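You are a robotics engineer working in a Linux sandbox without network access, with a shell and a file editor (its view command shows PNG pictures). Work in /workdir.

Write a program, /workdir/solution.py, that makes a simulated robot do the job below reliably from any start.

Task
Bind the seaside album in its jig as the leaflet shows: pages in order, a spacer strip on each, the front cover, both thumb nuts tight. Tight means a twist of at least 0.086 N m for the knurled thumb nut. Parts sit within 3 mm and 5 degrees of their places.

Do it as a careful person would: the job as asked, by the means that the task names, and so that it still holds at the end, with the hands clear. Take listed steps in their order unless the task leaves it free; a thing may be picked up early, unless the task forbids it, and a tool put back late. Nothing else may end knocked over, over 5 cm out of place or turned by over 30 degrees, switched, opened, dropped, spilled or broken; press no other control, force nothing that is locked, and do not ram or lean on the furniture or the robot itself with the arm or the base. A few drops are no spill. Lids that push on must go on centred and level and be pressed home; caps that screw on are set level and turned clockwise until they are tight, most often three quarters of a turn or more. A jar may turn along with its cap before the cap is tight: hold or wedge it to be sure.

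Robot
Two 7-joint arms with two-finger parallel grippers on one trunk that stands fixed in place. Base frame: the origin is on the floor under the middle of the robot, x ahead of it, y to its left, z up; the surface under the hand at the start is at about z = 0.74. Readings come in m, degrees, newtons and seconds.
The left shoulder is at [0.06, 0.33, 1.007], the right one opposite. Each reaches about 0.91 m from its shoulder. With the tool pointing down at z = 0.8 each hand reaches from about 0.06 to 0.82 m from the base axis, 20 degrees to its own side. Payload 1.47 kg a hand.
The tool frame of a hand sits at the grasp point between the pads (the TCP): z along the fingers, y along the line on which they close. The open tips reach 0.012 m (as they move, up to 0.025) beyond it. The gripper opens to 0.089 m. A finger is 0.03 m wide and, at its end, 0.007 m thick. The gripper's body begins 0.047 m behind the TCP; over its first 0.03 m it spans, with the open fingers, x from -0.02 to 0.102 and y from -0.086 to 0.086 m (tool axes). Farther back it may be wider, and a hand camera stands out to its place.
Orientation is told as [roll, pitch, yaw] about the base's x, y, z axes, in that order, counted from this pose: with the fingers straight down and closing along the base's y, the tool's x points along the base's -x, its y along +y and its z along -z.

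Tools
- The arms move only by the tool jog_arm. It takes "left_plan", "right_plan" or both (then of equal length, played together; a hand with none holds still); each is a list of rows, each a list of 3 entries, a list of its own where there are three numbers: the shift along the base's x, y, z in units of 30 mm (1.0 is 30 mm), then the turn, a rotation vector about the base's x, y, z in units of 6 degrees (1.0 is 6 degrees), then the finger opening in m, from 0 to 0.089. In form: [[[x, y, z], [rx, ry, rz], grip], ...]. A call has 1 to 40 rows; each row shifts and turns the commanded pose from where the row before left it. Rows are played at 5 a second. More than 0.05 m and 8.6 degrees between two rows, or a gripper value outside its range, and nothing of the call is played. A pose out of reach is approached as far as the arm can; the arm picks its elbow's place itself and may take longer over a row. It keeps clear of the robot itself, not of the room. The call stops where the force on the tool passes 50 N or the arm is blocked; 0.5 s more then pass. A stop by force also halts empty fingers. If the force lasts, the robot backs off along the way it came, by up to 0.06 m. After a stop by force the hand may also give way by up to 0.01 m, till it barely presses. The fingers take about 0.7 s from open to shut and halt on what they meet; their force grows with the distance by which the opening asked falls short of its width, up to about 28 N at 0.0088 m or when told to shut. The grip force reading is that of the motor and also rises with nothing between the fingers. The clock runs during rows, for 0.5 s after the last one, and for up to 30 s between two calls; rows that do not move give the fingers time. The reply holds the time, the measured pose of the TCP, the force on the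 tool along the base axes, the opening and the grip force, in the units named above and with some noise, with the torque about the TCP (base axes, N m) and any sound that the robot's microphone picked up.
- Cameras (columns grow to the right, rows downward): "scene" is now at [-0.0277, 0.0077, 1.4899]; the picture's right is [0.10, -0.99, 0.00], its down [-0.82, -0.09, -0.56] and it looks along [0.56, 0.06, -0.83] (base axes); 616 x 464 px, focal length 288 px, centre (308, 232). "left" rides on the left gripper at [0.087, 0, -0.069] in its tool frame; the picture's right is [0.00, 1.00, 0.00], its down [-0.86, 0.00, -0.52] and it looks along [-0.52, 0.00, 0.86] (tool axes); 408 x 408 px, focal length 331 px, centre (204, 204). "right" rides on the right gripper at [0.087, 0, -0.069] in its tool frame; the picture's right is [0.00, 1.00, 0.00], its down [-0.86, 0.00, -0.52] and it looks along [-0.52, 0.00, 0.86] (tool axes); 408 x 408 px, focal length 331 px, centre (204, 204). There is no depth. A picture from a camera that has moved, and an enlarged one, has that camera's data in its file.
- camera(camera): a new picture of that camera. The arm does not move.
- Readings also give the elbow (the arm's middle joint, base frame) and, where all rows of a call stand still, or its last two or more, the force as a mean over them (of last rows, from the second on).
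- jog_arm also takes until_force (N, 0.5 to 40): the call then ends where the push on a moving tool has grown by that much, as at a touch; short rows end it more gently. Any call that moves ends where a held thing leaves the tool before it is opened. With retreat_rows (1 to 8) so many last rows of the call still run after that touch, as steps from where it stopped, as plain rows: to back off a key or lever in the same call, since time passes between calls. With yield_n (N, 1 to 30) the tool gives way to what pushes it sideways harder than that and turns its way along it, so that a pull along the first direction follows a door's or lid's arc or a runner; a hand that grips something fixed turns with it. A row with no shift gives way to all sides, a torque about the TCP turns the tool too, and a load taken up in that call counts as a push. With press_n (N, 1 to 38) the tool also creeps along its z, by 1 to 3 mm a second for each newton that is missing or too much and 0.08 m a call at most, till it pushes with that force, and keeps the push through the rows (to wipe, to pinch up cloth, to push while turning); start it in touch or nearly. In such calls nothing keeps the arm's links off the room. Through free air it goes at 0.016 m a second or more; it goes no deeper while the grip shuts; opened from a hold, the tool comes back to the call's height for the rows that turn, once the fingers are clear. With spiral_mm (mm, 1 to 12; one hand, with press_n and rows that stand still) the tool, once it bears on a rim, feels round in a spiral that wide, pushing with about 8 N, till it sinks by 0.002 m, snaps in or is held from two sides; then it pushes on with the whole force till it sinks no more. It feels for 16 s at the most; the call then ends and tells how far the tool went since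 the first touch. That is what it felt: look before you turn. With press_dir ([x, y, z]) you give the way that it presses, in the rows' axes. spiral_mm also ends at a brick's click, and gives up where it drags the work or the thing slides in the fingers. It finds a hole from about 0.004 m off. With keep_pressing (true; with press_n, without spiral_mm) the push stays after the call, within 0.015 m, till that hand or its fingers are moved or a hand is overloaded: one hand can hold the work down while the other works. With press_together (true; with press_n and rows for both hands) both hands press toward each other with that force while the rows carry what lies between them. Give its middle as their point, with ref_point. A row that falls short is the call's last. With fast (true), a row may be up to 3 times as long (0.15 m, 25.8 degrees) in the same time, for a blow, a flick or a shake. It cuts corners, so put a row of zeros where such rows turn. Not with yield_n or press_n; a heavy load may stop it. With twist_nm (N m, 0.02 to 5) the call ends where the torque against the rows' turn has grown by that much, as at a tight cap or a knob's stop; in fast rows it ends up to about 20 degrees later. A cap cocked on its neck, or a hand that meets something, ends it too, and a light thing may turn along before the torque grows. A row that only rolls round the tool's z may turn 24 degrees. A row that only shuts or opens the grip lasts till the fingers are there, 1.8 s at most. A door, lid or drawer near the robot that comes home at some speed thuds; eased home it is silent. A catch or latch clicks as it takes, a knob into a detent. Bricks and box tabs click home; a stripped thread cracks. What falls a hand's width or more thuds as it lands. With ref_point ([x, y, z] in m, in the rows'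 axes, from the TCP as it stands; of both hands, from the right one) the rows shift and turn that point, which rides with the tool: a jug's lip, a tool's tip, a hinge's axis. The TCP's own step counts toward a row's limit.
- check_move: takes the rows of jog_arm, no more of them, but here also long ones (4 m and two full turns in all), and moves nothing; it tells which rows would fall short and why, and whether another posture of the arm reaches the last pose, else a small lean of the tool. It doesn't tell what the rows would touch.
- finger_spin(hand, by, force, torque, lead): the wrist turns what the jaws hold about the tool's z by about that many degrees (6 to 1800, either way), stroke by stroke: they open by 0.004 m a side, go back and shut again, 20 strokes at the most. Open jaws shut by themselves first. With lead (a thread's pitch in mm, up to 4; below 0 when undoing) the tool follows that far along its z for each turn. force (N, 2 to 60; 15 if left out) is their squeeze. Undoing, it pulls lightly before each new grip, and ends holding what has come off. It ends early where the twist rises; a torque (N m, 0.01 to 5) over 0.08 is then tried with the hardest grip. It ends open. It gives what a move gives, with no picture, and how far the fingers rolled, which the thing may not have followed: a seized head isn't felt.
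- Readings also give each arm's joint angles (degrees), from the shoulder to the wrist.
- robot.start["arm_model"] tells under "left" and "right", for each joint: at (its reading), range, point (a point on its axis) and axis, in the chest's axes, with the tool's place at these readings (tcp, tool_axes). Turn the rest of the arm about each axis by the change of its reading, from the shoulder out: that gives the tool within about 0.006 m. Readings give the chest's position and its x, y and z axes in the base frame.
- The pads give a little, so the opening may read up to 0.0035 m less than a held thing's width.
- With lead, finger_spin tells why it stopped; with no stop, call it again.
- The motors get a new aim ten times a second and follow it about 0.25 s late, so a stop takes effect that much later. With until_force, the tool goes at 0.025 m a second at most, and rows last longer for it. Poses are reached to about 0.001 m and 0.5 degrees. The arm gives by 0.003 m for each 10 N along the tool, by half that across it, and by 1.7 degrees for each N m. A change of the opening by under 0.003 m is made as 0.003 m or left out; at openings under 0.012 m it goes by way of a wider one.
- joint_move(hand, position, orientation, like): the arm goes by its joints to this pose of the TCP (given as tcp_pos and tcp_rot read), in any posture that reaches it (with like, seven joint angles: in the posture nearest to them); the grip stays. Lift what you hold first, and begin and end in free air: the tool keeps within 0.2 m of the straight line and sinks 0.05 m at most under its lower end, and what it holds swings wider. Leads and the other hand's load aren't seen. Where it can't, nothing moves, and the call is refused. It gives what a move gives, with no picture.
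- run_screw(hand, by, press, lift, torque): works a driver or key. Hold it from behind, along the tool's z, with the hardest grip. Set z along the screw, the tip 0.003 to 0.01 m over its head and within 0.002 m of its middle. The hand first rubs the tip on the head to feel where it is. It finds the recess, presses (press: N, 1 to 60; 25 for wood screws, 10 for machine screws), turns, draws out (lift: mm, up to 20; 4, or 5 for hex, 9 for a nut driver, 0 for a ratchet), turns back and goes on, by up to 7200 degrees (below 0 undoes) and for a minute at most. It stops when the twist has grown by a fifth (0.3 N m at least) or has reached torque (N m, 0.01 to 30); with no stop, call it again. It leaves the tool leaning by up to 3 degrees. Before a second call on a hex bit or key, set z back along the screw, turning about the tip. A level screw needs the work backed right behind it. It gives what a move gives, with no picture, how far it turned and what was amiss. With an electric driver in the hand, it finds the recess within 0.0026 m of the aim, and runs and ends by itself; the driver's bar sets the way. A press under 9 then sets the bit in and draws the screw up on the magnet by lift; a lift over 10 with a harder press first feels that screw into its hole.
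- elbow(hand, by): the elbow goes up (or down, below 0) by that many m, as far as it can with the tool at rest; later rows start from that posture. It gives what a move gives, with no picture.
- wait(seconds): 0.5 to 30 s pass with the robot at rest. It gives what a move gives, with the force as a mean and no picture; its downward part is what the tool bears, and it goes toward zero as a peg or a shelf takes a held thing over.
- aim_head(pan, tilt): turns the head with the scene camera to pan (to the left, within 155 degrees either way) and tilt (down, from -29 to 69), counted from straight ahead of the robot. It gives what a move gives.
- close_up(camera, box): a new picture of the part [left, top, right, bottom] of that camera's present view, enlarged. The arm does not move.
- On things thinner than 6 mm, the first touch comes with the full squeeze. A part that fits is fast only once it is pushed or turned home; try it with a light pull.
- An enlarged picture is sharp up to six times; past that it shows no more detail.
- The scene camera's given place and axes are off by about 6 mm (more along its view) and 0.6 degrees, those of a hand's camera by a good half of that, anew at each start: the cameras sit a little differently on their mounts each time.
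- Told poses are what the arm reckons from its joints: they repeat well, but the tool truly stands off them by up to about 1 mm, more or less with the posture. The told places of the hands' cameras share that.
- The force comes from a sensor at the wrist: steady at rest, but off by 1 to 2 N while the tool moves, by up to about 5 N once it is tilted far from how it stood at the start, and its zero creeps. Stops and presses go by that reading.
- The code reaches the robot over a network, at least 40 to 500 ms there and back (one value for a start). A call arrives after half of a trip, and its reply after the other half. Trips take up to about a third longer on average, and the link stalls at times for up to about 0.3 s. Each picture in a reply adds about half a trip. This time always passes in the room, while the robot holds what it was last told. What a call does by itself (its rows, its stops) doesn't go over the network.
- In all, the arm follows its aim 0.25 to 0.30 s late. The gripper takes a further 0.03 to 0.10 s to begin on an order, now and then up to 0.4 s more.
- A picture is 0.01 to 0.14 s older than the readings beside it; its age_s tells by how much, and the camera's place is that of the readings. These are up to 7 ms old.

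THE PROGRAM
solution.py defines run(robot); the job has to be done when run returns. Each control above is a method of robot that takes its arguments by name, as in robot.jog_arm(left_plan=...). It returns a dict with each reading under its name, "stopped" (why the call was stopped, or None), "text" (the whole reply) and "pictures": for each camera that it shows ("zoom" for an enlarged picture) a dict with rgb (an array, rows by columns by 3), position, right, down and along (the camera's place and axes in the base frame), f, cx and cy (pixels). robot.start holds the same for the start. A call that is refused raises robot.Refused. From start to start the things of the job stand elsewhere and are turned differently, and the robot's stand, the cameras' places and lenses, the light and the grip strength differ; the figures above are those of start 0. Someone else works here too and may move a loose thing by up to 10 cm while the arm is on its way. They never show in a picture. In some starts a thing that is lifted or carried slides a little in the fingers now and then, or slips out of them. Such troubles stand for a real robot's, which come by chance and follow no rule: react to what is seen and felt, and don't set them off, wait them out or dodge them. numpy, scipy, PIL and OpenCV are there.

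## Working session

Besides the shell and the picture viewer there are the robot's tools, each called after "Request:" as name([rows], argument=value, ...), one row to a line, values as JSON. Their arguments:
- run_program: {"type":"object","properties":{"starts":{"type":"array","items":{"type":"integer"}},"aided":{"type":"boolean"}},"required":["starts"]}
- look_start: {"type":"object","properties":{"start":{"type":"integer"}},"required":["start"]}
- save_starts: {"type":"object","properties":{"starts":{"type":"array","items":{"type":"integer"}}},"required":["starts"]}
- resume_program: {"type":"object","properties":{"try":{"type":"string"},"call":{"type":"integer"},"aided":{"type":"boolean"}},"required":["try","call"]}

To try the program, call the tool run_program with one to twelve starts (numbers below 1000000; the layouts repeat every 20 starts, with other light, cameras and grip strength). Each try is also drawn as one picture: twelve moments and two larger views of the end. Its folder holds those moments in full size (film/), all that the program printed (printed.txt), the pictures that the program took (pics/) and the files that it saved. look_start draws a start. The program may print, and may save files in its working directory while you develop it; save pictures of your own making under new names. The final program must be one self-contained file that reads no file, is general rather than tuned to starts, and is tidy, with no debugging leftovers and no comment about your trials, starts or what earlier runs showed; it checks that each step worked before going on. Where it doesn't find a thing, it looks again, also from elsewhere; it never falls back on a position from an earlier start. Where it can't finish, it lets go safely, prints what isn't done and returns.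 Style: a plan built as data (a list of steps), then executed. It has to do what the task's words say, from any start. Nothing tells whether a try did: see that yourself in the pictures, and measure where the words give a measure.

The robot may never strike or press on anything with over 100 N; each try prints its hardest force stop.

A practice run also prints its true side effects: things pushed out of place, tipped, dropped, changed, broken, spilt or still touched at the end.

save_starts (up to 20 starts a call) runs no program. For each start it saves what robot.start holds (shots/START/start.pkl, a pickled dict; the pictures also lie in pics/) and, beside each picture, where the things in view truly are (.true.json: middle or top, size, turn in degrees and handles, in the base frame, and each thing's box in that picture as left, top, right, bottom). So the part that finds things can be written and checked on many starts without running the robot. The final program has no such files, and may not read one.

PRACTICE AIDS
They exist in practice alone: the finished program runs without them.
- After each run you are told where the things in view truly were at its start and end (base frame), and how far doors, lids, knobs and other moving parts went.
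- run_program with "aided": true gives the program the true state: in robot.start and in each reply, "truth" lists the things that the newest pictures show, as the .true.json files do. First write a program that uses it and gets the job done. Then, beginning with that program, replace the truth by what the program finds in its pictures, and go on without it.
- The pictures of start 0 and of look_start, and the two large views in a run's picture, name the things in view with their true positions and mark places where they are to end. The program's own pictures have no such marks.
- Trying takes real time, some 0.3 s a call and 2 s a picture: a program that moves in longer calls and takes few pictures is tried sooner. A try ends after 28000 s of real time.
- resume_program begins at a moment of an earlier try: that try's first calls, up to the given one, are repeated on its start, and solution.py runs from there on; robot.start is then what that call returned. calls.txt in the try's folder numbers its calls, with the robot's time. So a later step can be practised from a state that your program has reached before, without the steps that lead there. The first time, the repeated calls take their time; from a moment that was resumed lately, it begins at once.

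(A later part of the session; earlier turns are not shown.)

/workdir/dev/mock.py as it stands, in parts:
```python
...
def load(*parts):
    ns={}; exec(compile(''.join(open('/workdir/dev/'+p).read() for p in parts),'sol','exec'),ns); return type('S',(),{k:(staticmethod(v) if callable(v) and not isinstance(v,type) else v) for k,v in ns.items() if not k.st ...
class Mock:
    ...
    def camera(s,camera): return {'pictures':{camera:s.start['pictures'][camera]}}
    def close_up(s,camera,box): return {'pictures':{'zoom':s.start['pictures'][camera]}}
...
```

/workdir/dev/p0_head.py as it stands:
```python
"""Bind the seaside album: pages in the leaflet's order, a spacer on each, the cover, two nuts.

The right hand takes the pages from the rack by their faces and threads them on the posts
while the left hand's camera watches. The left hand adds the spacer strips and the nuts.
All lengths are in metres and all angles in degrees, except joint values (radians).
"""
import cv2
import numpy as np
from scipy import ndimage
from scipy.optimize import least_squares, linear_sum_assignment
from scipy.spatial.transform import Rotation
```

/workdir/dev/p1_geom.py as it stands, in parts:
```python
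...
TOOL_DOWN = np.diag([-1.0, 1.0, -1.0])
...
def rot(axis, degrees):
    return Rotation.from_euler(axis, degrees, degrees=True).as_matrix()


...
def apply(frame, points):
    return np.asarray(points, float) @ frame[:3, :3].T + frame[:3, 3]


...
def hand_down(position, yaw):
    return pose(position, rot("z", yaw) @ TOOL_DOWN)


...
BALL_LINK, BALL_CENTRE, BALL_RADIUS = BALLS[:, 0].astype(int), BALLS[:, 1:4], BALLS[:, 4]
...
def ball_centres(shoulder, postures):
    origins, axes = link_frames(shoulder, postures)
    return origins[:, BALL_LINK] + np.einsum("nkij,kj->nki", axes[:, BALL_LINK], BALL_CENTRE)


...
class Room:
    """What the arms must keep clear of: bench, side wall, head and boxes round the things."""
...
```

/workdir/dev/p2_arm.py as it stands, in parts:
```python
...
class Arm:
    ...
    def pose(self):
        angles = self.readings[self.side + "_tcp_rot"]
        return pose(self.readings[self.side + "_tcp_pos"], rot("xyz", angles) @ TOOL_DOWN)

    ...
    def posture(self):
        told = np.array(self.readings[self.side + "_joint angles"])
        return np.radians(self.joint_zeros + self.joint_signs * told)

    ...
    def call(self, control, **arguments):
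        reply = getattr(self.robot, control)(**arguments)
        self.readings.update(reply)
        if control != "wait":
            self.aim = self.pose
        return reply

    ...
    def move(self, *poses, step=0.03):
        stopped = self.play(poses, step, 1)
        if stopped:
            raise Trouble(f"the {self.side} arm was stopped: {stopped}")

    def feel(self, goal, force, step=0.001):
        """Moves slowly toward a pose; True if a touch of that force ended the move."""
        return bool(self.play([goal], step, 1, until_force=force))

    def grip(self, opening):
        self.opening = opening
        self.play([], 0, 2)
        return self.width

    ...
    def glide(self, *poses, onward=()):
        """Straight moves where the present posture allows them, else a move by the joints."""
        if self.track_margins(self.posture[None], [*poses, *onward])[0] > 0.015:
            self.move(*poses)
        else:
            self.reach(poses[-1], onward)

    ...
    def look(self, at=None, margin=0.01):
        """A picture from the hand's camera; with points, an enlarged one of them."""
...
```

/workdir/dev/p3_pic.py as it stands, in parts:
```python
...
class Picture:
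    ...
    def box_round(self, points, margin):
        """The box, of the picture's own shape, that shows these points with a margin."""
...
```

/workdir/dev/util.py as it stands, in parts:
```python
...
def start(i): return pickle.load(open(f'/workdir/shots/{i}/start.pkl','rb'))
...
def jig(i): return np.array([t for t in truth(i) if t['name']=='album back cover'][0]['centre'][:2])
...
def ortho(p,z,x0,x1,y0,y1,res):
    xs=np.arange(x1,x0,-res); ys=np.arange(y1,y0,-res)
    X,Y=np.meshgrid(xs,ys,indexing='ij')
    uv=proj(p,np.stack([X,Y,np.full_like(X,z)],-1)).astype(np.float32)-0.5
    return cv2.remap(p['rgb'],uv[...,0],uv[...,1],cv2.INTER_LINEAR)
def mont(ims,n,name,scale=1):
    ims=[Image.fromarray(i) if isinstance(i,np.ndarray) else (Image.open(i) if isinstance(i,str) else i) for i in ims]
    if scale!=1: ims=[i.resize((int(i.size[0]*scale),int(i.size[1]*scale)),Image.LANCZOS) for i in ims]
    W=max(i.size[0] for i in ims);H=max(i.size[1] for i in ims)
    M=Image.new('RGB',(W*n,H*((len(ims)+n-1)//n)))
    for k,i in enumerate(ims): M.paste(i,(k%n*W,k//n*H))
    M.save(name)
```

Request:
resume_program(try="008_start14", call=183, aided=true)

```text
start 14: the program ran to its end; ended at 445 s after 18 calls; force stops 0; side effects: none; picture: runs/010_start14/film.png
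truly, at the start (base frame, m): whale album page middle [0.5, -0.19, 0.825], turned 90.0 degrees; spacer strip middle [0.52, 0.17, 0.762], turned -90.0 degrees; seahorse album page middle [0.5, -0.102, 0.825], turned 90.0 degrees; spacer strip middle [0.52, 0.222, 0.762], turned -90.0 degrees; octopus album page middle [0.5, -0.234, 0.825], turned 90.0 degrees; spacer strip middle [0.52, 0.274, 0.762], turned -90.0 degrees; compass album page middle [0.5, -0.146, 0.825], turned 90.0 degrees; spacer strip middle [0.52, 0.326, 0.762], turned -90.0 degrees; album front cover middle [0.5, -0.279, 0.828], turned 90.0 degrees; knurled thumb nut middle [0.424, 0.181, 0.755], turned -49.0 degrees; album back cover middle [0.5, 0.03, 0.792], turned -90.0 degrees; album project board middle [0.48, 0.03, 0.76], turned -90.0 degrees; album leaflet middle [0.763, 0.004, 0.873], turned -90.0 degrees
truly, at the end (base frame, m): whale album page middle [0.5, 0.031, 0.78], turned -89.0 degrees; seahorse album page middle [0.5, 0.031, 0.785], turned -90.0 degrees; octopus album page middle [0.5, 0.031, 0.79], turned -90.0 degrees; compass album page middle [0.499, 0.031, 0.794], turned -90.0 degrees; spacer strip middle [0.5, 0.097, 0.796], turned -90.0 degrees; album front cover middle [0.392, 0.051, 0.775], turned -87.0 degrees; knurled thumb nut middle [0.464, 0.096, 0.807], turned -53.0 degrees; knurled thumb nut middle [0.409, 0.269, 0.755], turned -134.0 degrees; album back cover middle [0.5, 0.031, 0.792], turned -90.0 degrees; album project board middle [0.48, 0.03, 0.76], turned -90.0 degrees; album leaflet middle [0.763, 0.004, 0.873], turned -90.0 degrees
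179.6] F=[1.0, 0.1, 1.1] T=[0.0, 0.03, 0.02] w=0.0179 g=18.9 q=[-6, 12, -25, 52, 8, 41, -36] {'press_n': 8, 'spiral_mm': 3} STOP stopped in row 10 (left hand): it sank and bears again, or is held from two sides; the commanded pose is now the measured one ['the left tool went since the first touch: [-0.0006, -0.0006, -0.0078]']
time: 298.3
left_tcp_pos: [0.4649, 0.096, 0.8312]
left_tcp_rot: [-0.1, 0.5, -179.6]
left_wrist_force: [1.0, 0.1, 1.1]
left_mean force: [-0.41, 0.8, 4.99]
left_ft_torque: [0.0, 0.03, 0.02]
left_gripper_width: 0.0179
left_grasp_force: 18.9
left_joint angles: [5.6, 11.9, 24.9, 128.0, -8.2, 41.0, 36.5]
left_elbow: [0.1651, 0.2978, 1.284]
right_tcp_pos: [0.4197, -0.2199, 0.9995]
right_tcp_rot: [-0.1, -24.1, 0.1]
right_wrist_force: [0.8, -1.0, 0.9]
right_mean force: [0.79, -1.02, 0.92]
right_ft_torque: [0.15, 0.17, 0.08]
right_gripper_width: 0.008
right_grasp_force: 0.1
right_joint angles: [89.6, -18.0, -51.1, 123.3, 143.8, -53.4, 55.8]
right_elbow: [0.1, -0.3901, 1.296]
left joints allow a turn about the tool's z of: [250.0, -140.0]
the left tool went since the first touch: [-0.0006, -0.0006, -0.0078]
chest position: [0.0, 0.0, 1.007]
chest axes: [[1.0, 0.0, 0.0], [0.0, 1.0, 0.0], [0.0, 0.0, 1.0]]
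head pan, tilt: [-2.0, 53.1]
stopped in row 10 (left hand): it sank and bears again, or is held from two sides; the commanded pose is now the measured one
9 close_up left [164, 242, 232, 310]
10 finge l t=338.9 p=[0.4649, 0.0967, 0.8304] r=[0.0, -0.8, -0.4] F=[0.1, -0.1, 0.0] T=[0.01, 0.03, 0.01] w=0.028 g=0.0 q=[20, 17, -50, 52, 20, 42, 136] {'by': 720, 'lead': 0.8, 'torque': 0.12}  ['fingers rolled: 720.0', 'strokes: 5']
11 close_up left [167, 243, 235, 311]
12 camera left 
[([0.465, 0.097, 0.81], -58.0, 0)]
13 finge l t=387.5 p=[0.4638, 0.0972, 0.8283] r=[-0.6, -1.1, -0.6] F=[0.2, -0.3, 0.1] T=[0.04, 0.03, 0.01] w=0.0275 g=0.0 q=[12, 14, -42, 51, 15, 40, 140] {'by': 720, 'lead': 0.8, 'torque': 0.12}  ['fingers rolled: 720.0', 'strokes: 5']
14 close_up left [167, 250, 235, 318]
15 camera left 
[([0.464, 0.097, 0.809], -65.0, 0)]
16 finge l t=444.6 p=[0.4638, 0.0969, 0.827] r=[-1.2, 0.0, 58.4] F=[0.2, 0.1, 0.1] T=[-0.02, 0.04, 0.0] w=0.0275 g=0.0 q=[2, 13, -32, 51, 11, 39, 84] {'by': 720, 'lead': 0.8, 'torque': 0.12} STOP the twist at the wrist rose to the torque asked for ['fingers rolled: 686.0', 'strokes: 6']
17 close_up left [165, 252, 233, 320]
18 camera left 
[([0.464, 0.096, 0.807], -53.0, 0), ([0.409, 0.269, 0.755], -134.0, 0)]
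cpu 1.4
```

```bash
cd /workdir/dev; head -9 ../runs/010_start14/printed.txt | cut -c1-260; python3 -c "
import util,glob
d='/workdir/runs/010_start14/'
util.mont(sorted(glob.glob(d+'p0*.png'))[2:],5,'/workdir/view/b.png',0.8)
"
```

```text
1 camera left 
2 camera right 
3 jog_a l t=290.9 p=[0.4642, 0.0968, 0.8439] r=[0.3, 0.2, 180.0] F=[0.2, -0.3, -0.1] T=[0.05, 0.04, 0.01] w=0.0184 g=19.7 q=[-5, 10, -26, 52, 6, 43, -34]   
4 close_up left [166, 219, 234, 287]
5 jog_a l t=293.8 p=[0.4646, 0.097, 0.8395] r=[0.3, 0.2, 180.0] F=[0.3, -0.2, 0.5] T=[0.02, 0.09, 0.01] w=0.0184 g=19.4 q=[-5, 11, -25, 52, 7, 42, -35] {'until_force': 6} STOP stopped in row 9 (left hand): touch 
6 wait l t=294.9 p=[0.4648, 0.097, 0.8395] r=[0.3, 0.2, 180.0] F=[0.3, 0.0, 0.0] T=[0.02, 0.05, 0.01] w=0.0184 g=19.0 q=[-5, 11, -25, 52, 7, 42, -35] {'seconds': 0.5}  
7 close_up left [166, 227, 234, 295]
8 jog_a l t=298.3 p=[0.4649, 0.096, 0.8312] r=[-0.1, 0.5, -179.6] F=[1.0, 0.1, 1.1] T=[0.0, 0.03, 0.02] w=0.0179 g=18.9 q=[-6, 12, -25, 52, 8, 41, -36] {'press_n': 8, 'spiral_mm': 3} STOP stopped in row 10 (left hand): it sank and bears again, or is held from 
time: 298.3
```

View /workdir/view/b.png

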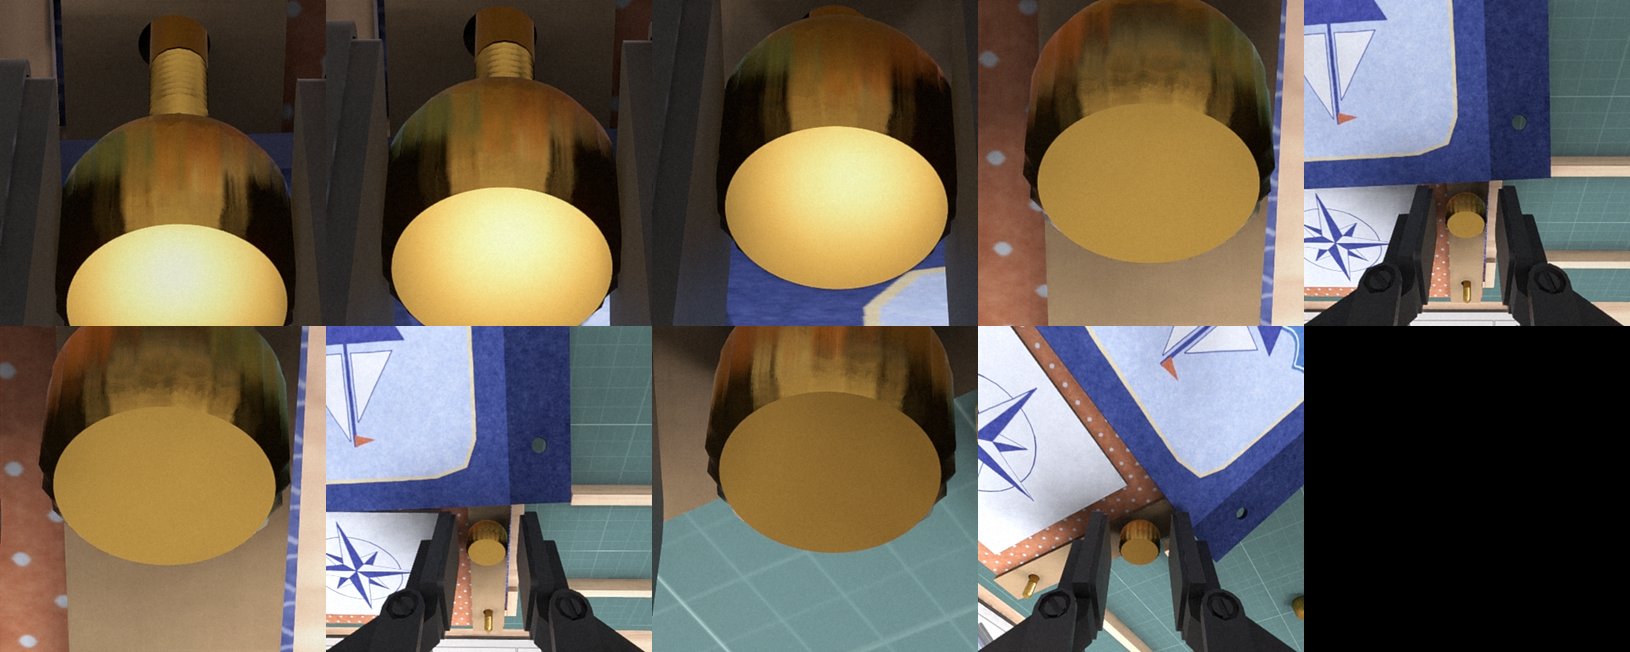

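```bash
cd /workdir/dev; cat > t3.py <<'EOF'
from mock import *
S,ns=load('p0_head.py','p1_geom.py','p2_arm.py','p3_pic.py','e5.py'); globals().update({k:v for k,v in ns.items() if k[0]!='_'})
ims=[]
for i in range(20):
    J=util.jig(i); L,R,B=setup(Mock(S,i),J)
    C=ball_centres(R.shoulder,R.posture[None])[0]
    print(i,J,'wall',round(J[1]-.67,3),'extent',(C[:,1]-BALL_RADIUS).min().round(3),L.pose[:3,3]-[*J,0],R.pose[:3,3]-[*J,0],util.start(i)['head pan, tilt'])
    ims.append(util.ortho(util.start(i)['pictures']['scene'],.75,J[0]-.3,J[0]+.3,J[1]-.8,J[1]+.5,.003))
util.mont(ims,4,'/workdir/view/a.png')
EOF
python3 t3.py
cat > e7.py <<'EOF'

BENCH_Z=.74
def setup(robot,J):
    rd=dict(robot.start); room=Room(J[1]-.665); B=pose([*J,0])
    room.boxes={'rack':(B,(-.066,-.32,0),(.066,-.12,.907)),'jig':(B,(-.066,-.085,0),(.066,.085,.81)),'leaf':(B,(.16,-.27,0),(.37,.27,1.01))}
    L,R=Arm(robot,'left',rd,room),Arm(robot,'right',rd,room); L.other,R.other=R,L
    return L,R,B
def run(robot):
    T=robot.start['truth']
    J=[t for t in T if 'back cover' in t['name']][0]['centre'][:2]
    L,R,B=setup(robot,J)
    P=B@pose((0,.066,.81)); posts=apply(P,[[-.035,0,0],[.035,0,0]])
    obs=P@pose((0,.067,.064),rot('x',-35)@rot('z',90)@TOOL_DOWN)
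    for v in (P@hand_down((0,.055,.12),90),obs,P@hand_down((0,.055,.06),90),P@hand_down((-.025,.025,.08),135),P@hand_down((-.03,.02,.12),180),P@hand_down((-.035,-.01,.06),180)):
        L.glide(v); L.look(posts,.012)
    L.grip(0)
    L.move(B@hand_down((0,.066,.812),180)); L.feel(B@hand_down((0,.066,.79),180),4,.001); L.call('wait',seconds=.5)
    L.move(B@hand_down((0,.066,.88),180),B@hand_down((-.07,.105,.88),180),B@hand_down((-.07,.105,.79),180)); L.feel(B@hand_down((-.07,.105,.76),180),4,.001); L.call('wait',seconds=.5)
    L.move(B@hand_down((-.07,.105,.88),180)); L.grip(.088)
    L.glide(B@hand_down((0.02,.22,.96),180)); L.look()
    L.glide(B@hand_down((0.02,.14,.84),180)); L.look(apply(B,[[-.037,.14,.764],[.077,.14,.764]]),.012)
    L.glide(B@hand_down((-.09,.2,.94),180)); L.look()
    N=[t['centre'][:2] for t in robot.camera(camera='left')['truth'] if 'nut' in t['name']]
    L.glide(hand_down((*N[0],.84),180)); L.look([[*N[0],.762]],.025)
    L.glide(B@hand_down((-.06,.36,.96),180))
    robot.camera(camera='scene')
    sc=Picture(robot.start['pictures']['scene'])
    robot.close_up(camera='scene',box=sc.box_round(apply(B,[[.165,.27,.74],[.165,-.27,.74],[.36,.27,1.01],[.36,-.27,1.01]]),.02))
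    R.glide(B@hand_down((-.03,.066,.96),0)); R.look(posts,.012)
    R.glide(B@hand_down((-.03,-.2,.96),0)); R.look()
    R.glide(B@hand_down((-.07,-.24,.96),0)); R.look()
EOF
python3 - <<'EOF'
h=open('/workdir/dev/devhook.py').read()
print('truth' in h)
EOF
cat p0_head.py p1_geom.py p2_arm.py p3_pic.py e7.py devhook.py > ../solution.py
```

```text
0 [0.45 0.08] wall -0.59 extent -0.575 [-0.0151  0.0782  1.0139] [-0.0438 -0.3016  1.038 ] [5.9, 55.7]
1 [ 0.4  -0.02] wall -0.69 extent -0.497 [-0.0099  0.0607  1.0698] [-0.0161 -0.3937  1.0582] [-9.3, 58.2]
2 [ 0.5  -0.02] wall -0.69 extent -0.597 [-0.04    0.0726  1.0098] [-0.1163 -0.2374  1.0751] [-2.0, 53.3]
3 [ 0.4  -0.02] wall -0.69 extent -0.525 [0.0625 0.0046 1.0272] [-0.0107 -0.4216  1.1167] [-3.1, 58.5]
4 [ 0.4  -0.02] wall -0.69 extent -0.515 [0.0893 0.0257 1.0183] [ 0.0731 -0.4128  1.0265] [-7.4, 58.2]
5 [ 0.4  -0.02] wall -0.69 extent -0.491 [0.0627 0.0368 1.0507] [ 0.0535 -0.3876  1.025 ] [-3.2, 59.0]
6 [0.4  0.08] wall -0.59 extent -0.572 [0.0433 0.0544 1.0429] [-0.0078 -0.3257  1.0983] [4.6, 57.9]
7 [0.4  0.03] wall -0.64 extent -0.43 [0.0494 0.0805 1.0383] [ 0.0067 -0.3767  1.031 ] [-0.4, 58.3]
8 [0.4  0.08] wall -0.59 extent -0.547 [0.0475 0.0379 1.038 ] [ 0.0215 -0.2723  1.0347] [7.4, 58.0]
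9 [0.4  0.03] wall -0.64 extent -0.586 [-0.0108  0.0166  1.0774] [-0.0147 -0.2864  1.118 ] [-1.3, 57.8]
10 [0.65 0.03] wall -0.64 extent -0.572 [-0.2712  0.0717  1.0969] [-0.2417 -0.2481  1.0398] [3.0, 47.6]
11 [0.55 0.13] wall -0.54 extent -0.5 [-0.1168  0.032   1.039 ] [-0.1107 -0.2781  1.0165] [18.0, 45.3]
12 [0.55 0.13] wall -0.54 extent -0.507 [-0.1156  0.0301  1.0367] [-0.1138 -0.2844  1.0308] [3.7, 51.0]
13 [0.4  0.08] wall -0.59 extent -0.572 [-0.0206  0.0169  1.081 ] [ 0.0091 -0.297   1.0314] [2.8, 58.2]
14 [0.5  0.03] wall -0.64 extent -0.587 [0.0038 0.0526 1.0746] [-0.1076 -0.2755  1.078 ] [-2.0, 53.1]
15 [0.65 0.03] wall -0.64 extent -0.572 [-0.2603  0.5277  1.0618] [-0.2406 -0.2456  1.0284] [8.8, 42.9]
16 [ 0.45 -0.02] wall -0.69 extent -0.445 [-0.0604  0.0637  1.0524] [-0.0289 -0.3423  1.0734] [-5.0, 55.2]
17 [0.55 0.13] wall -0.54 extent -0.517 [-0.1287  0.0615  1.0551] [-0.1933 -0.2905  1.1022] [11.3, 52.2]
18 [ 0.5  -0.07] wall -0.74 extent -0.53 [-0.1096  0.094   1.0901] [-0.0405 -0.3767  1.024 ] [-4.9, 52.9]
19 [0.45 0.08] wall -0.59 extent -0.524 [-0.0721  0.0223  1.0991] [-0.0895 -0.2337  1.0994] [4.0, 55.4]
True
```

View /workdir/view/a.png

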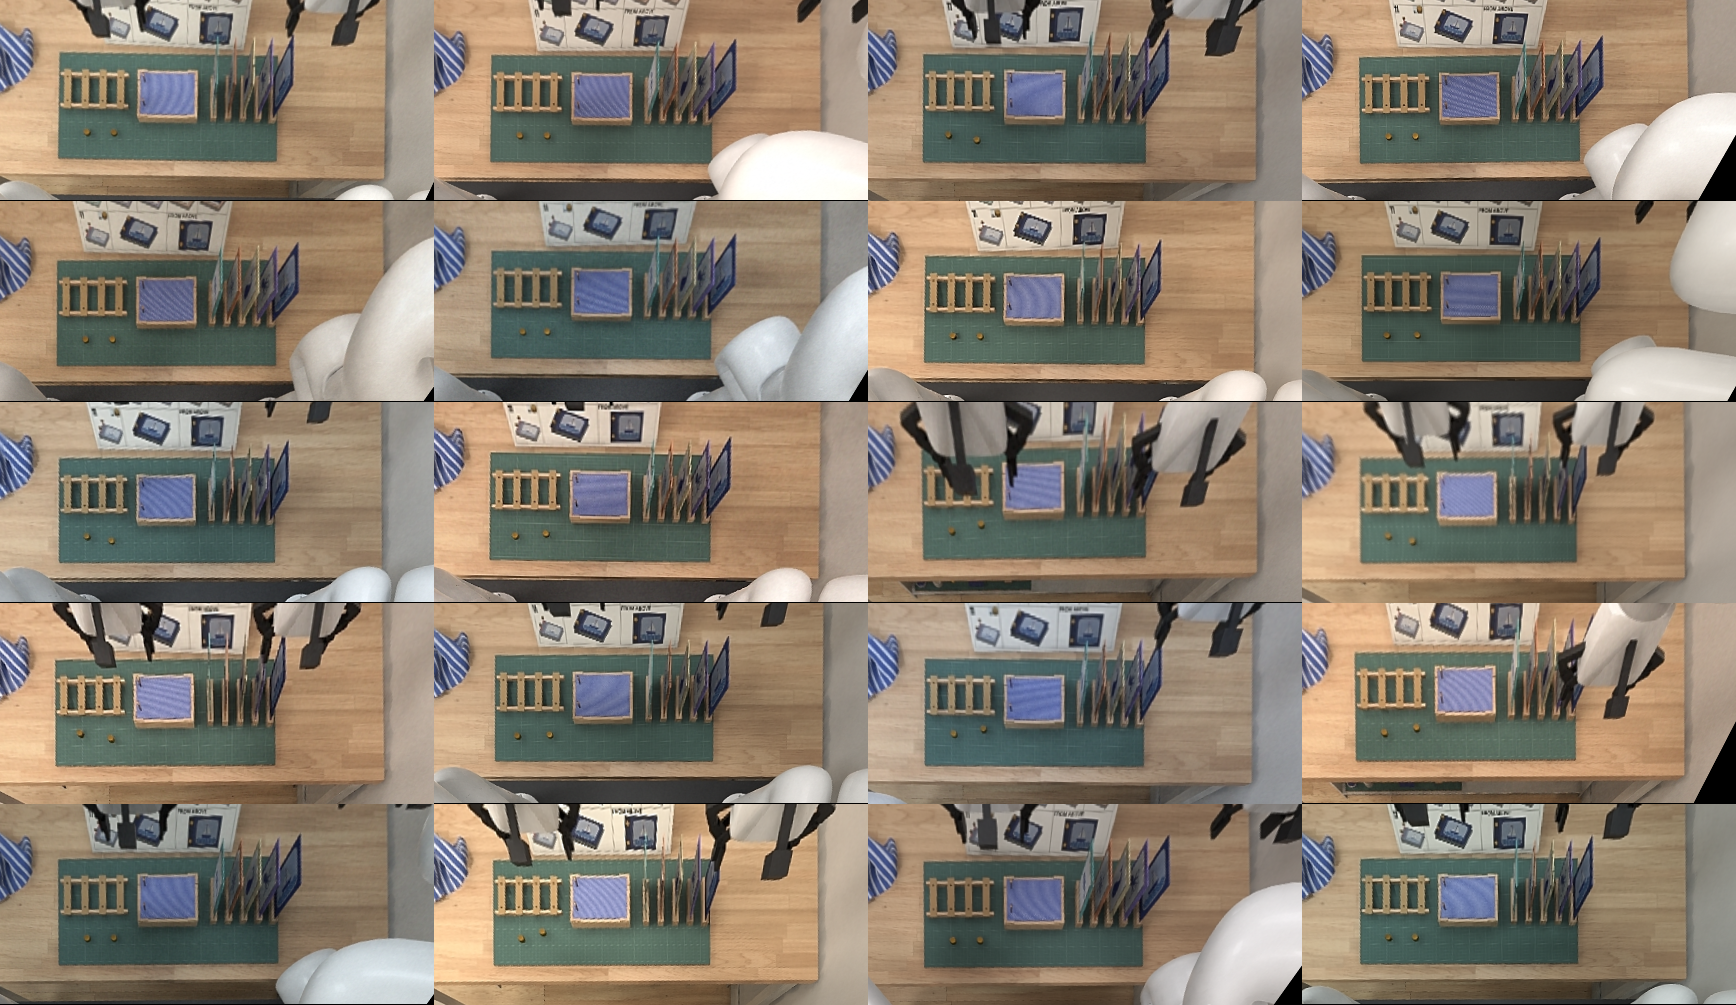

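Request:
run_program(starts=[21,45,66,87,110,131,155,178,194,217], aided=true)

```text
start 21: the program ran to its end; ended at 75 s after 40 calls; force stops 0; side effects: none; picture: runs/011_start21/film.png
truly, at the start (base frame, m): whale album page middle [0.4, -0.24, 0.825], turned 90.0 degrees; spacer strip middle [0.42, 0.12, 0.762], turned -90.0 degrees; seahorse album page middle [0.4, -0.152, 0.825], turned 90.0 degrees; spacer strip middle [0.42, 0.172, 0.762], turned -90.0 degrees; octopus album page middle [0.4, -0.284, 0.825], turned 90.0 degrees; spacer strip middle [0.42, 0.224, 0.762], turned -90.0 degrees; compass album page middle [0.4, -0.196, 0.825], turned 90.0 degrees; spacer strip middle [0.42, 0.276, 0.762], turned -90.0 degrees; album front cover middle [0.4, -0.331, 0.828], turned -3.0 degrees; knurled thumb nut middle [0.295, 0.14, 0.755], turned 90.0 degrees; knurled thumb nut middle [0.295, 0.22, 0.755], turned 90.0 degrees; album back cover middle [0.4, -0.02, 0.792], turned -90.0 degrees; album leaflet middle [0.655, -0.036, 0.873], turned -89.0 degrees; album project board middle [0.38, -0.02, 0.76], turned -90.0 degrees
truly, at the end (base frame, m): whale album page middle [0.4, -0.239, 0.825], turned 90.0 degrees; spacer strip middle [0.42, 0.12, 0.762], turned -90.0 degrees; seahorse album page middle [0.4, -0.151, 0.825], turned 90.0 degrees; spacer strip middle [0.42, 0.172, 0.762], turned -90.0 degrees; octopus album page middle [0.4, -0.283, 0.825], turned 90.0 degrees; spacer strip middle [0.42, 0.224, 0.762], turned -90.0 degrees; compass album page middle [0.4, -0.195, 0.825], turned 90.0 degrees; spacer strip middle [0.42, 0.276, 0.762], turned -90.0 degrees; album front cover middle [0.4, -0.331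, 0.828], turned -3.0 degrees; knurled thumb nut middle [0.295, 0.14, 0.755], turned 90.0 degrees; knurled thumb nut middle [0.295, 0.22, 0.755], turned 90.0 degrees; album back cover middle [0.4, -0.02, 0.792], turned -90.0 degrees; album project board middle [0.38, -0.02, 0.76], turned -90.0 degrees; cotton cloth middle [0.548, 0.519, 0.759], its own corners [[0.62, 0.631, 0.755], [0.523, 0.595, 0.741], [0.414, 0.587, 0.741], [0.594, 0.413, 0.741]], 31% lying open; album leaflet middle [0.655, -0.036, 0.873], turned -89.0 degrees
0.3296, 0.0851, 0.7896] r=[-0.1, 0.0, 180.0] F=[0.2, -0.2, 0.1] T=[0.03, 0.03, 0.01] w=0.0 g=22.5 q=[-24, 1, -18, 29, 1, 29, -43]   
18 jog_a l t=36.6 p=[0.3298, 0.0851, 0.7734] r=[-0.1, 0.0, 180.0] F=[0.2, -0.1, 0.4] T=[0.03, 0.03, 0.0] w=0.0 g=22.9 q=[-24, 4, -18, 29, 3, 26, -44] {'until_force': 4} STOP stopped in row 19 (left hand): touch 
19 wait l t=38.0 p=[0.3298, 0.0852, 0.7734] r=[-0.1, 0.0, 180.0] F=[0.1, -0.3, 0.3] T=[0.06, 0.02, 0.0] w=0.0 g=23.0 q=[-24, 4, -18, 29, 3, 26, -44] {'seconds': 0.5}  
20 jog_a l t=40.1 p=[0.3304, 0.0855, 0.8806] r=[0.2, 0.0, 179.9] F=[0.0, -0.1, 0.1] T=[0.02, 0.01, 0.0] w=0.0 g=22.4 q=[-24, -14, -18, 34, -6, 47, -38]   
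21 jog_a l t=42.1 p=[0.3304, 0.0853, 0.8804] r=[0.1, 0.0, 179.9] F=[0.0, 0.0, 0.0] T=[0.0, 0.01, -0.01] w=0.0876 g=0.1 q=[-24, -14, -18, 34, -6, 47, -38]   
22 jog_a l t=44.6 p=[0.4201, 0.2008, 0.9603] r=[0.2, -0.1, 180.0] F=[0.0, 0.0, 0.0] T=[0.01, 0.01, 0.0] w=0.0876 g=0.1 q=[-15, -16, -4, 45, -2, 61, -18]   
23 camera left 
24 jog_a l t=47.7 p=[0.42, 0.1201, 0.8401] r=[0.1, -0.1, 179.9] F=[0.0, -0.1, 0.1] T=[0.03, 0.0, 0.02] w=0.0876 g=0.0 q=[-19, 2, -11, 42, 0, 40, -30]   
25 close_up left [78, 60, 322, 304]
26 jog_a l t=51.1 p=[0.31, 0.1804, 0.94] r=[0.1, 0.0, 179.9] F=[0.1, -0.1, 0.0] T=[0.02, 0.02, 0.0] w=0.0876 g=0.0 q=[-21, -35, -9, 28, -6, 62, -26]   
27 camera left 
28 camera left 
29 jog_a l t=54.9 p=[0.2947, 0.1408, 0.8402] r=[0.1, -0.1, 179.9] F=[-0.1, 0.1, 0.3] T=[-0.02, -0.01, 0.0] w=0.0876 g=0.0 q=[-24, -21, -16, 20, -9, 40, -32]   
30 close_up left [154, 149, 250, 245]
31 jog_a l t=58.6 p=[0.3398, 0.3407, 0.9605] r=[0.2, -0.1, 179.9] F=[0.1, 0.1, 0.2] T=[-0.02, 0.01, 0.0] w=0.0876 g=0.1 q=[-8, -39, 9, 29, 6, 68, -3]   
32 camera scene 
33 close_up scene [177, 84, 355, 218]
34 joint r t=64.4 p=[0.4149, -0.0524, 1.0358] r=[-5.2, -1.3, -166.2] F=[0.3, 0.0, 0.1] T=[0.0, 0.03, -0.01] w=0.0887 g=0.2 q=[-18, -10, 50, 68, 13, 74, 14] dq=2   
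35 joint r t=68.2 p=[0.3697, 0.0459, 0.9599] r=[0.2, -0.2, -0.1] F=[-0.1, -0.1, 0.1] T=[0.01, -0.02, 0.0] w=0.0887 g=0.1 q=[-22, 13, 77, 66, -15, 64, -118] dq=1   
36 close_up right [145, 127, 259, 241]
37 jog_a r t=72.0 p=[0.3696, -0.2196, 0.96] r=[-0.1, 0.2, 0.1] F=[0.0, 0.0, 0.0] T=[0.01, 0.0, 0.0] w=0.0887 g=0.1 q=[-95, 50, 127, 39, -38, 78, -126]   
38 camera right 
39 jog_a r t=74.4 p=[0.3305, -0.2592, 0.9601] r=[-0.1, 0.1, 0.1] F=[0.3, -0.1, 0.1] T=[0.02, 0.05, -0.01] w=0.0887 g=0.1 q=[-104, 60, 134, 32, -39, 84, -127]   
40 camera right 
cpu 1.9

start 45: the program ran to its end; ended at 73 s after 41 calls; force stops 0; side effects: none; picture: runs/011_start45/film.png
truly, at the start (base frame, m): whale album page middle [0.4, -0.24, 0.825], turned 90.0 degrees; spacer strip middle [0.42, 0.12, 0.762], turned -90.0 degrees; seahorse album page middle [0.4, -0.152, 0.825], turned 90.0 degrees; spacer strip middle [0.42, 0.172, 0.762], turned -90.0 degrees; octopus album page middle [0.4, -0.284, 0.825], turned 90.0 degrees; spacer strip middle [0.42, 0.224, 0.762], turned -90.0 degrees; compass album page middle [0.4, -0.196, 0.825], turned 90.0 degrees; spacer strip middle [0.42, 0.276, 0.762], turned -90.0 degrees; album front cover middle [0.4, -0.331, 0.828], turned -3.0 degrees; knurled thumb nut middle [0.295, 0.14, 0.755], turned 90.0 degrees; knurled thumb nut middle [0.294, 0.212, 0.755], turned -166.0 degrees; album back cover middle [0.4, -0.02, 0.792], turned -90.0 degrees; album project board middle [0.38, -0.02, 0.76], turned -90.0 degrees; album leaflet middle [0.659, -0.06, 0.873], turned -88.0 degrees
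truly, at the end (base frame, m): whale album page middle [0.4, -0.239, 0.825], turned 90.0 degrees; spacer strip middle [0.42, 0.12, 0.762], turned -90.0 degrees; seahorse album page middle [0.4, -0.151, 0.825], turned 90.0 degrees; spacer strip middle [0.42, 0.172, 0.762], turned -90.0 degrees; octopus album page middle [0.4, -0.283, 0.825], turned 90.0 degrees; spacer strip middle [0.42, 0.224, 0.762], turned -90.0 degrees; compass album page middle [0.4, -0.195, 0.825], turned 90.0 degrees; spacer strip middle [0.42, 0.276, 0.762], turned -90.0 degrees; album front cover middle [0.4, -0.331, 0.828], turned -3.0 degrees; knurled thumb nut middle [0.295, 0.14, 0.755], turned 90.0 degrees; knurled thumb nut middle [0.294, 0.212, 0.755], turned -166.0 degrees; album back cover middle [0.4, -0.02, 0.792], turned -90.0 degrees; album project board middle [0.38, -0.02, 0.76], turned -90.0 degrees; cotton cloth middle [0.548, 0.519, 0.759], its own corners [[0.619, 0.631, 0.755], [0.523, 0.595, 0.741], [0.414, 0.587, 0.741], [0.594, 0.413, 0.741]], 31% lying open; album leaflet middle [0.659, -0.06, 0.873], turned -88.0 degrees
[0.0, -0.2, -179.7] F=[-0.4, -0.3, 0.3] T=[0.05, -0.06, 0.01] w=0.0 g=20.0 q=[-21, 4, -20, 29, 3, 26, -45] {'until_force': 4} STOP stopped in row 20 (left hand): touch 
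19 wait l t=36.8 p=[0.3298, 0.0848, 0.7734] r=[0.0, -0.2, -179.7] F=[-0.4, -0.1, -0.2] T=[0.02, -0.06, 0.0] w=0.0 g=20.0 q=[-21, 4, -20, 29, 3, 26, -45] {'seconds': 0.5}  
20 jog_a l t=38.8 p=[0.3307, 0.0848, 0.8803] r=[0.1, 0.0, 179.8] F=[-0.2, -0.1, -0.1] T=[0.03, -0.02, 0.0] w=0.0 g=20.1 q=[-22, -14, -20, 34, -6, 47, -37]   
21 jog_a l t=40.7 p=[0.3308, 0.0848, 0.8802] r=[0.1, 0.0, 179.8] F=[-0.3, -0.1, 0.0] T=[0.03, -0.05, 0.0] w=0.0877 g=0.0 q=[-22, -14, -20, 34, -6, 47, -37]   
22 jog_a l t=43.1 p=[0.4199, 0.2005, 0.9598] r=[0.1, 0.0, 179.8] F=[-0.4, -0.8, 0.0] T=[0.11, -0.06, 0.01] w=0.0877 g=0.1 q=[-13, -16, -6, 45, -2, 61, -18]   
23 camera left 
24 jog_a l t=46.0 p=[0.42, 0.1204, 0.8401] r=[0.1, 0.0, 179.8] F=[0.1, -0.1, 0.2] T=[0.01, 0.01, 0.0] w=0.0877 g=0.1 q=[-17, 2, -13, 42, 0, 40, -30]   
25 close_up left [83, 65, 325, 307]
26 jog_a l t=49.2 p=[0.3104, 0.1804, 0.9407] r=[0.1, 0.1, 179.8] F=[0.0, -0.2, -0.1] T=[0.04, 0.02, 0.0] w=0.0877 g=0.0 q=[-19, -35, -10, 28, -7, 62, -24]   
27 camera left 
28 camera left 
29 jog_a l t=52.6 p=[0.2954, 0.1402, 0.8397] r=[0.0, 0.0, 179.8] F=[-0.6, -0.2, 0.2] T=[0.03, -0.07, 0.0] w=0.0877 g=0.1 q=[-22, -21, -18, 20, -10, 40, -31]   
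30 close_up left [156, 154, 252, 250]
31 jog_a l t=56.2 p=[0.34, 0.3408, 0.9604] r=[0.1, 0.1, 179.8] F=[-0.2, -0.1, -0.2] T=[0.02, -0.02, 0.0] w=0.0877 g=0.1 q=[-5, -39, 7, 29, 4, 67, -2]   
32 camera scene 
33 close_up scene [174, 54, 393, 219]
34 joint r t=61.6 p=[0.4511, -0.082, 1.0902] r=[13.0, 10.5, -154.7] F=[0.2, 0.5, 0.1] T=[-0.07, 0.03, -0.02] w=0.0888 g=0.0 q=[-25, -18, 55, 70, 1, 71, 6] dq=3   
35 joint r t=65.2 p=[0.3705, 0.046, 0.9598] r=[-0.1, 0.1, 0.1] F=[0.2, 0.1, 0.1] T=[-0.02, 0.02, 0.0] w=0.0888 g=0.1 q=[-21, 14, 77, 67, -16, 65, -118] dq=0   
36 close_up right [149, 125, 263, 239]
37 joint r t=67.9 p=[0.4277, -0.0072, 1.0261] r=[11.7, -9.9, -17.5] F=[0.2, -0.3, -0.6] T=[0.04, 0.0, 0.01] w=0.0888 g=0.1 q=[-2, -12, 41, 58, 8, 53, -128] dq=2   
38 joint r t=69.8 p=[0.3693, -0.2208, 0.9591] r=[-0.1, 0.2, -0.1] F=[0.0, 0.0, -0.1] T=[-0.01, 0.02, 0.0] w=0.0888 g=0.0 q=[8, -28, 10, 36, 5, 64, -165] dq=2   
39 camera right 
40 jog_a r t=72.1 p=[0.3303, -0.2593, 0.9607] r=[0.1, -0.1, 0.0] F=[0.1, 0.1, -0.2] T=[-0.01, 0.01, 0.0] w=0.0888 g=0.1 q=[9, -39, 4, 28, 3, 67, -168]   
41 camera right 
cpu 2.0

start 66: the program ran to its end; ended at 50 s after 39 calls; force stops 0; side effects: none; picture: runs/011_start66/film.png
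truly, at the start (base frame, m): whale album page middle [0.4, -0.14, 0.825], turned 90.0 degrees; spacer strip middle [0.42, 0.22, 0.762], turned -90.0 degrees; seahorse album page middle [0.4, -0.052, 0.825], turned 90.0 degrees; spacer strip middle [0.42, 0.272, 0.762], turned -90.0 degrees; octopus album page middle [0.4, -0.184, 0.825], turned 90.0 degrees; spacer strip middle [0.42, 0.324, 0.762], turned -90.0 degrees; compass album page middle [0.4, -0.096, 0.825], turned 90.0 degrees; spacer strip middle [0.42, 0.376, 0.762], turned -90.0 degrees; album front cover middle [0.4, -0.231, 0.828], turned -3.0 degrees; knurled thumb nut middle [0.295, 0.24, 0.755], turned 90.0 degrees; knurled thumb nut middle [0.295, 0.32, 0.755], turned 90.0 degrees; album back cover middle [0.4, 0.08, 0.792], turned -90.0 degrees; album project board middle [0.38, 0.08, 0.76], turned -90.0 degrees; album leaflet middle [0.661, 0.046, 0.873], turned -88.0 degrees
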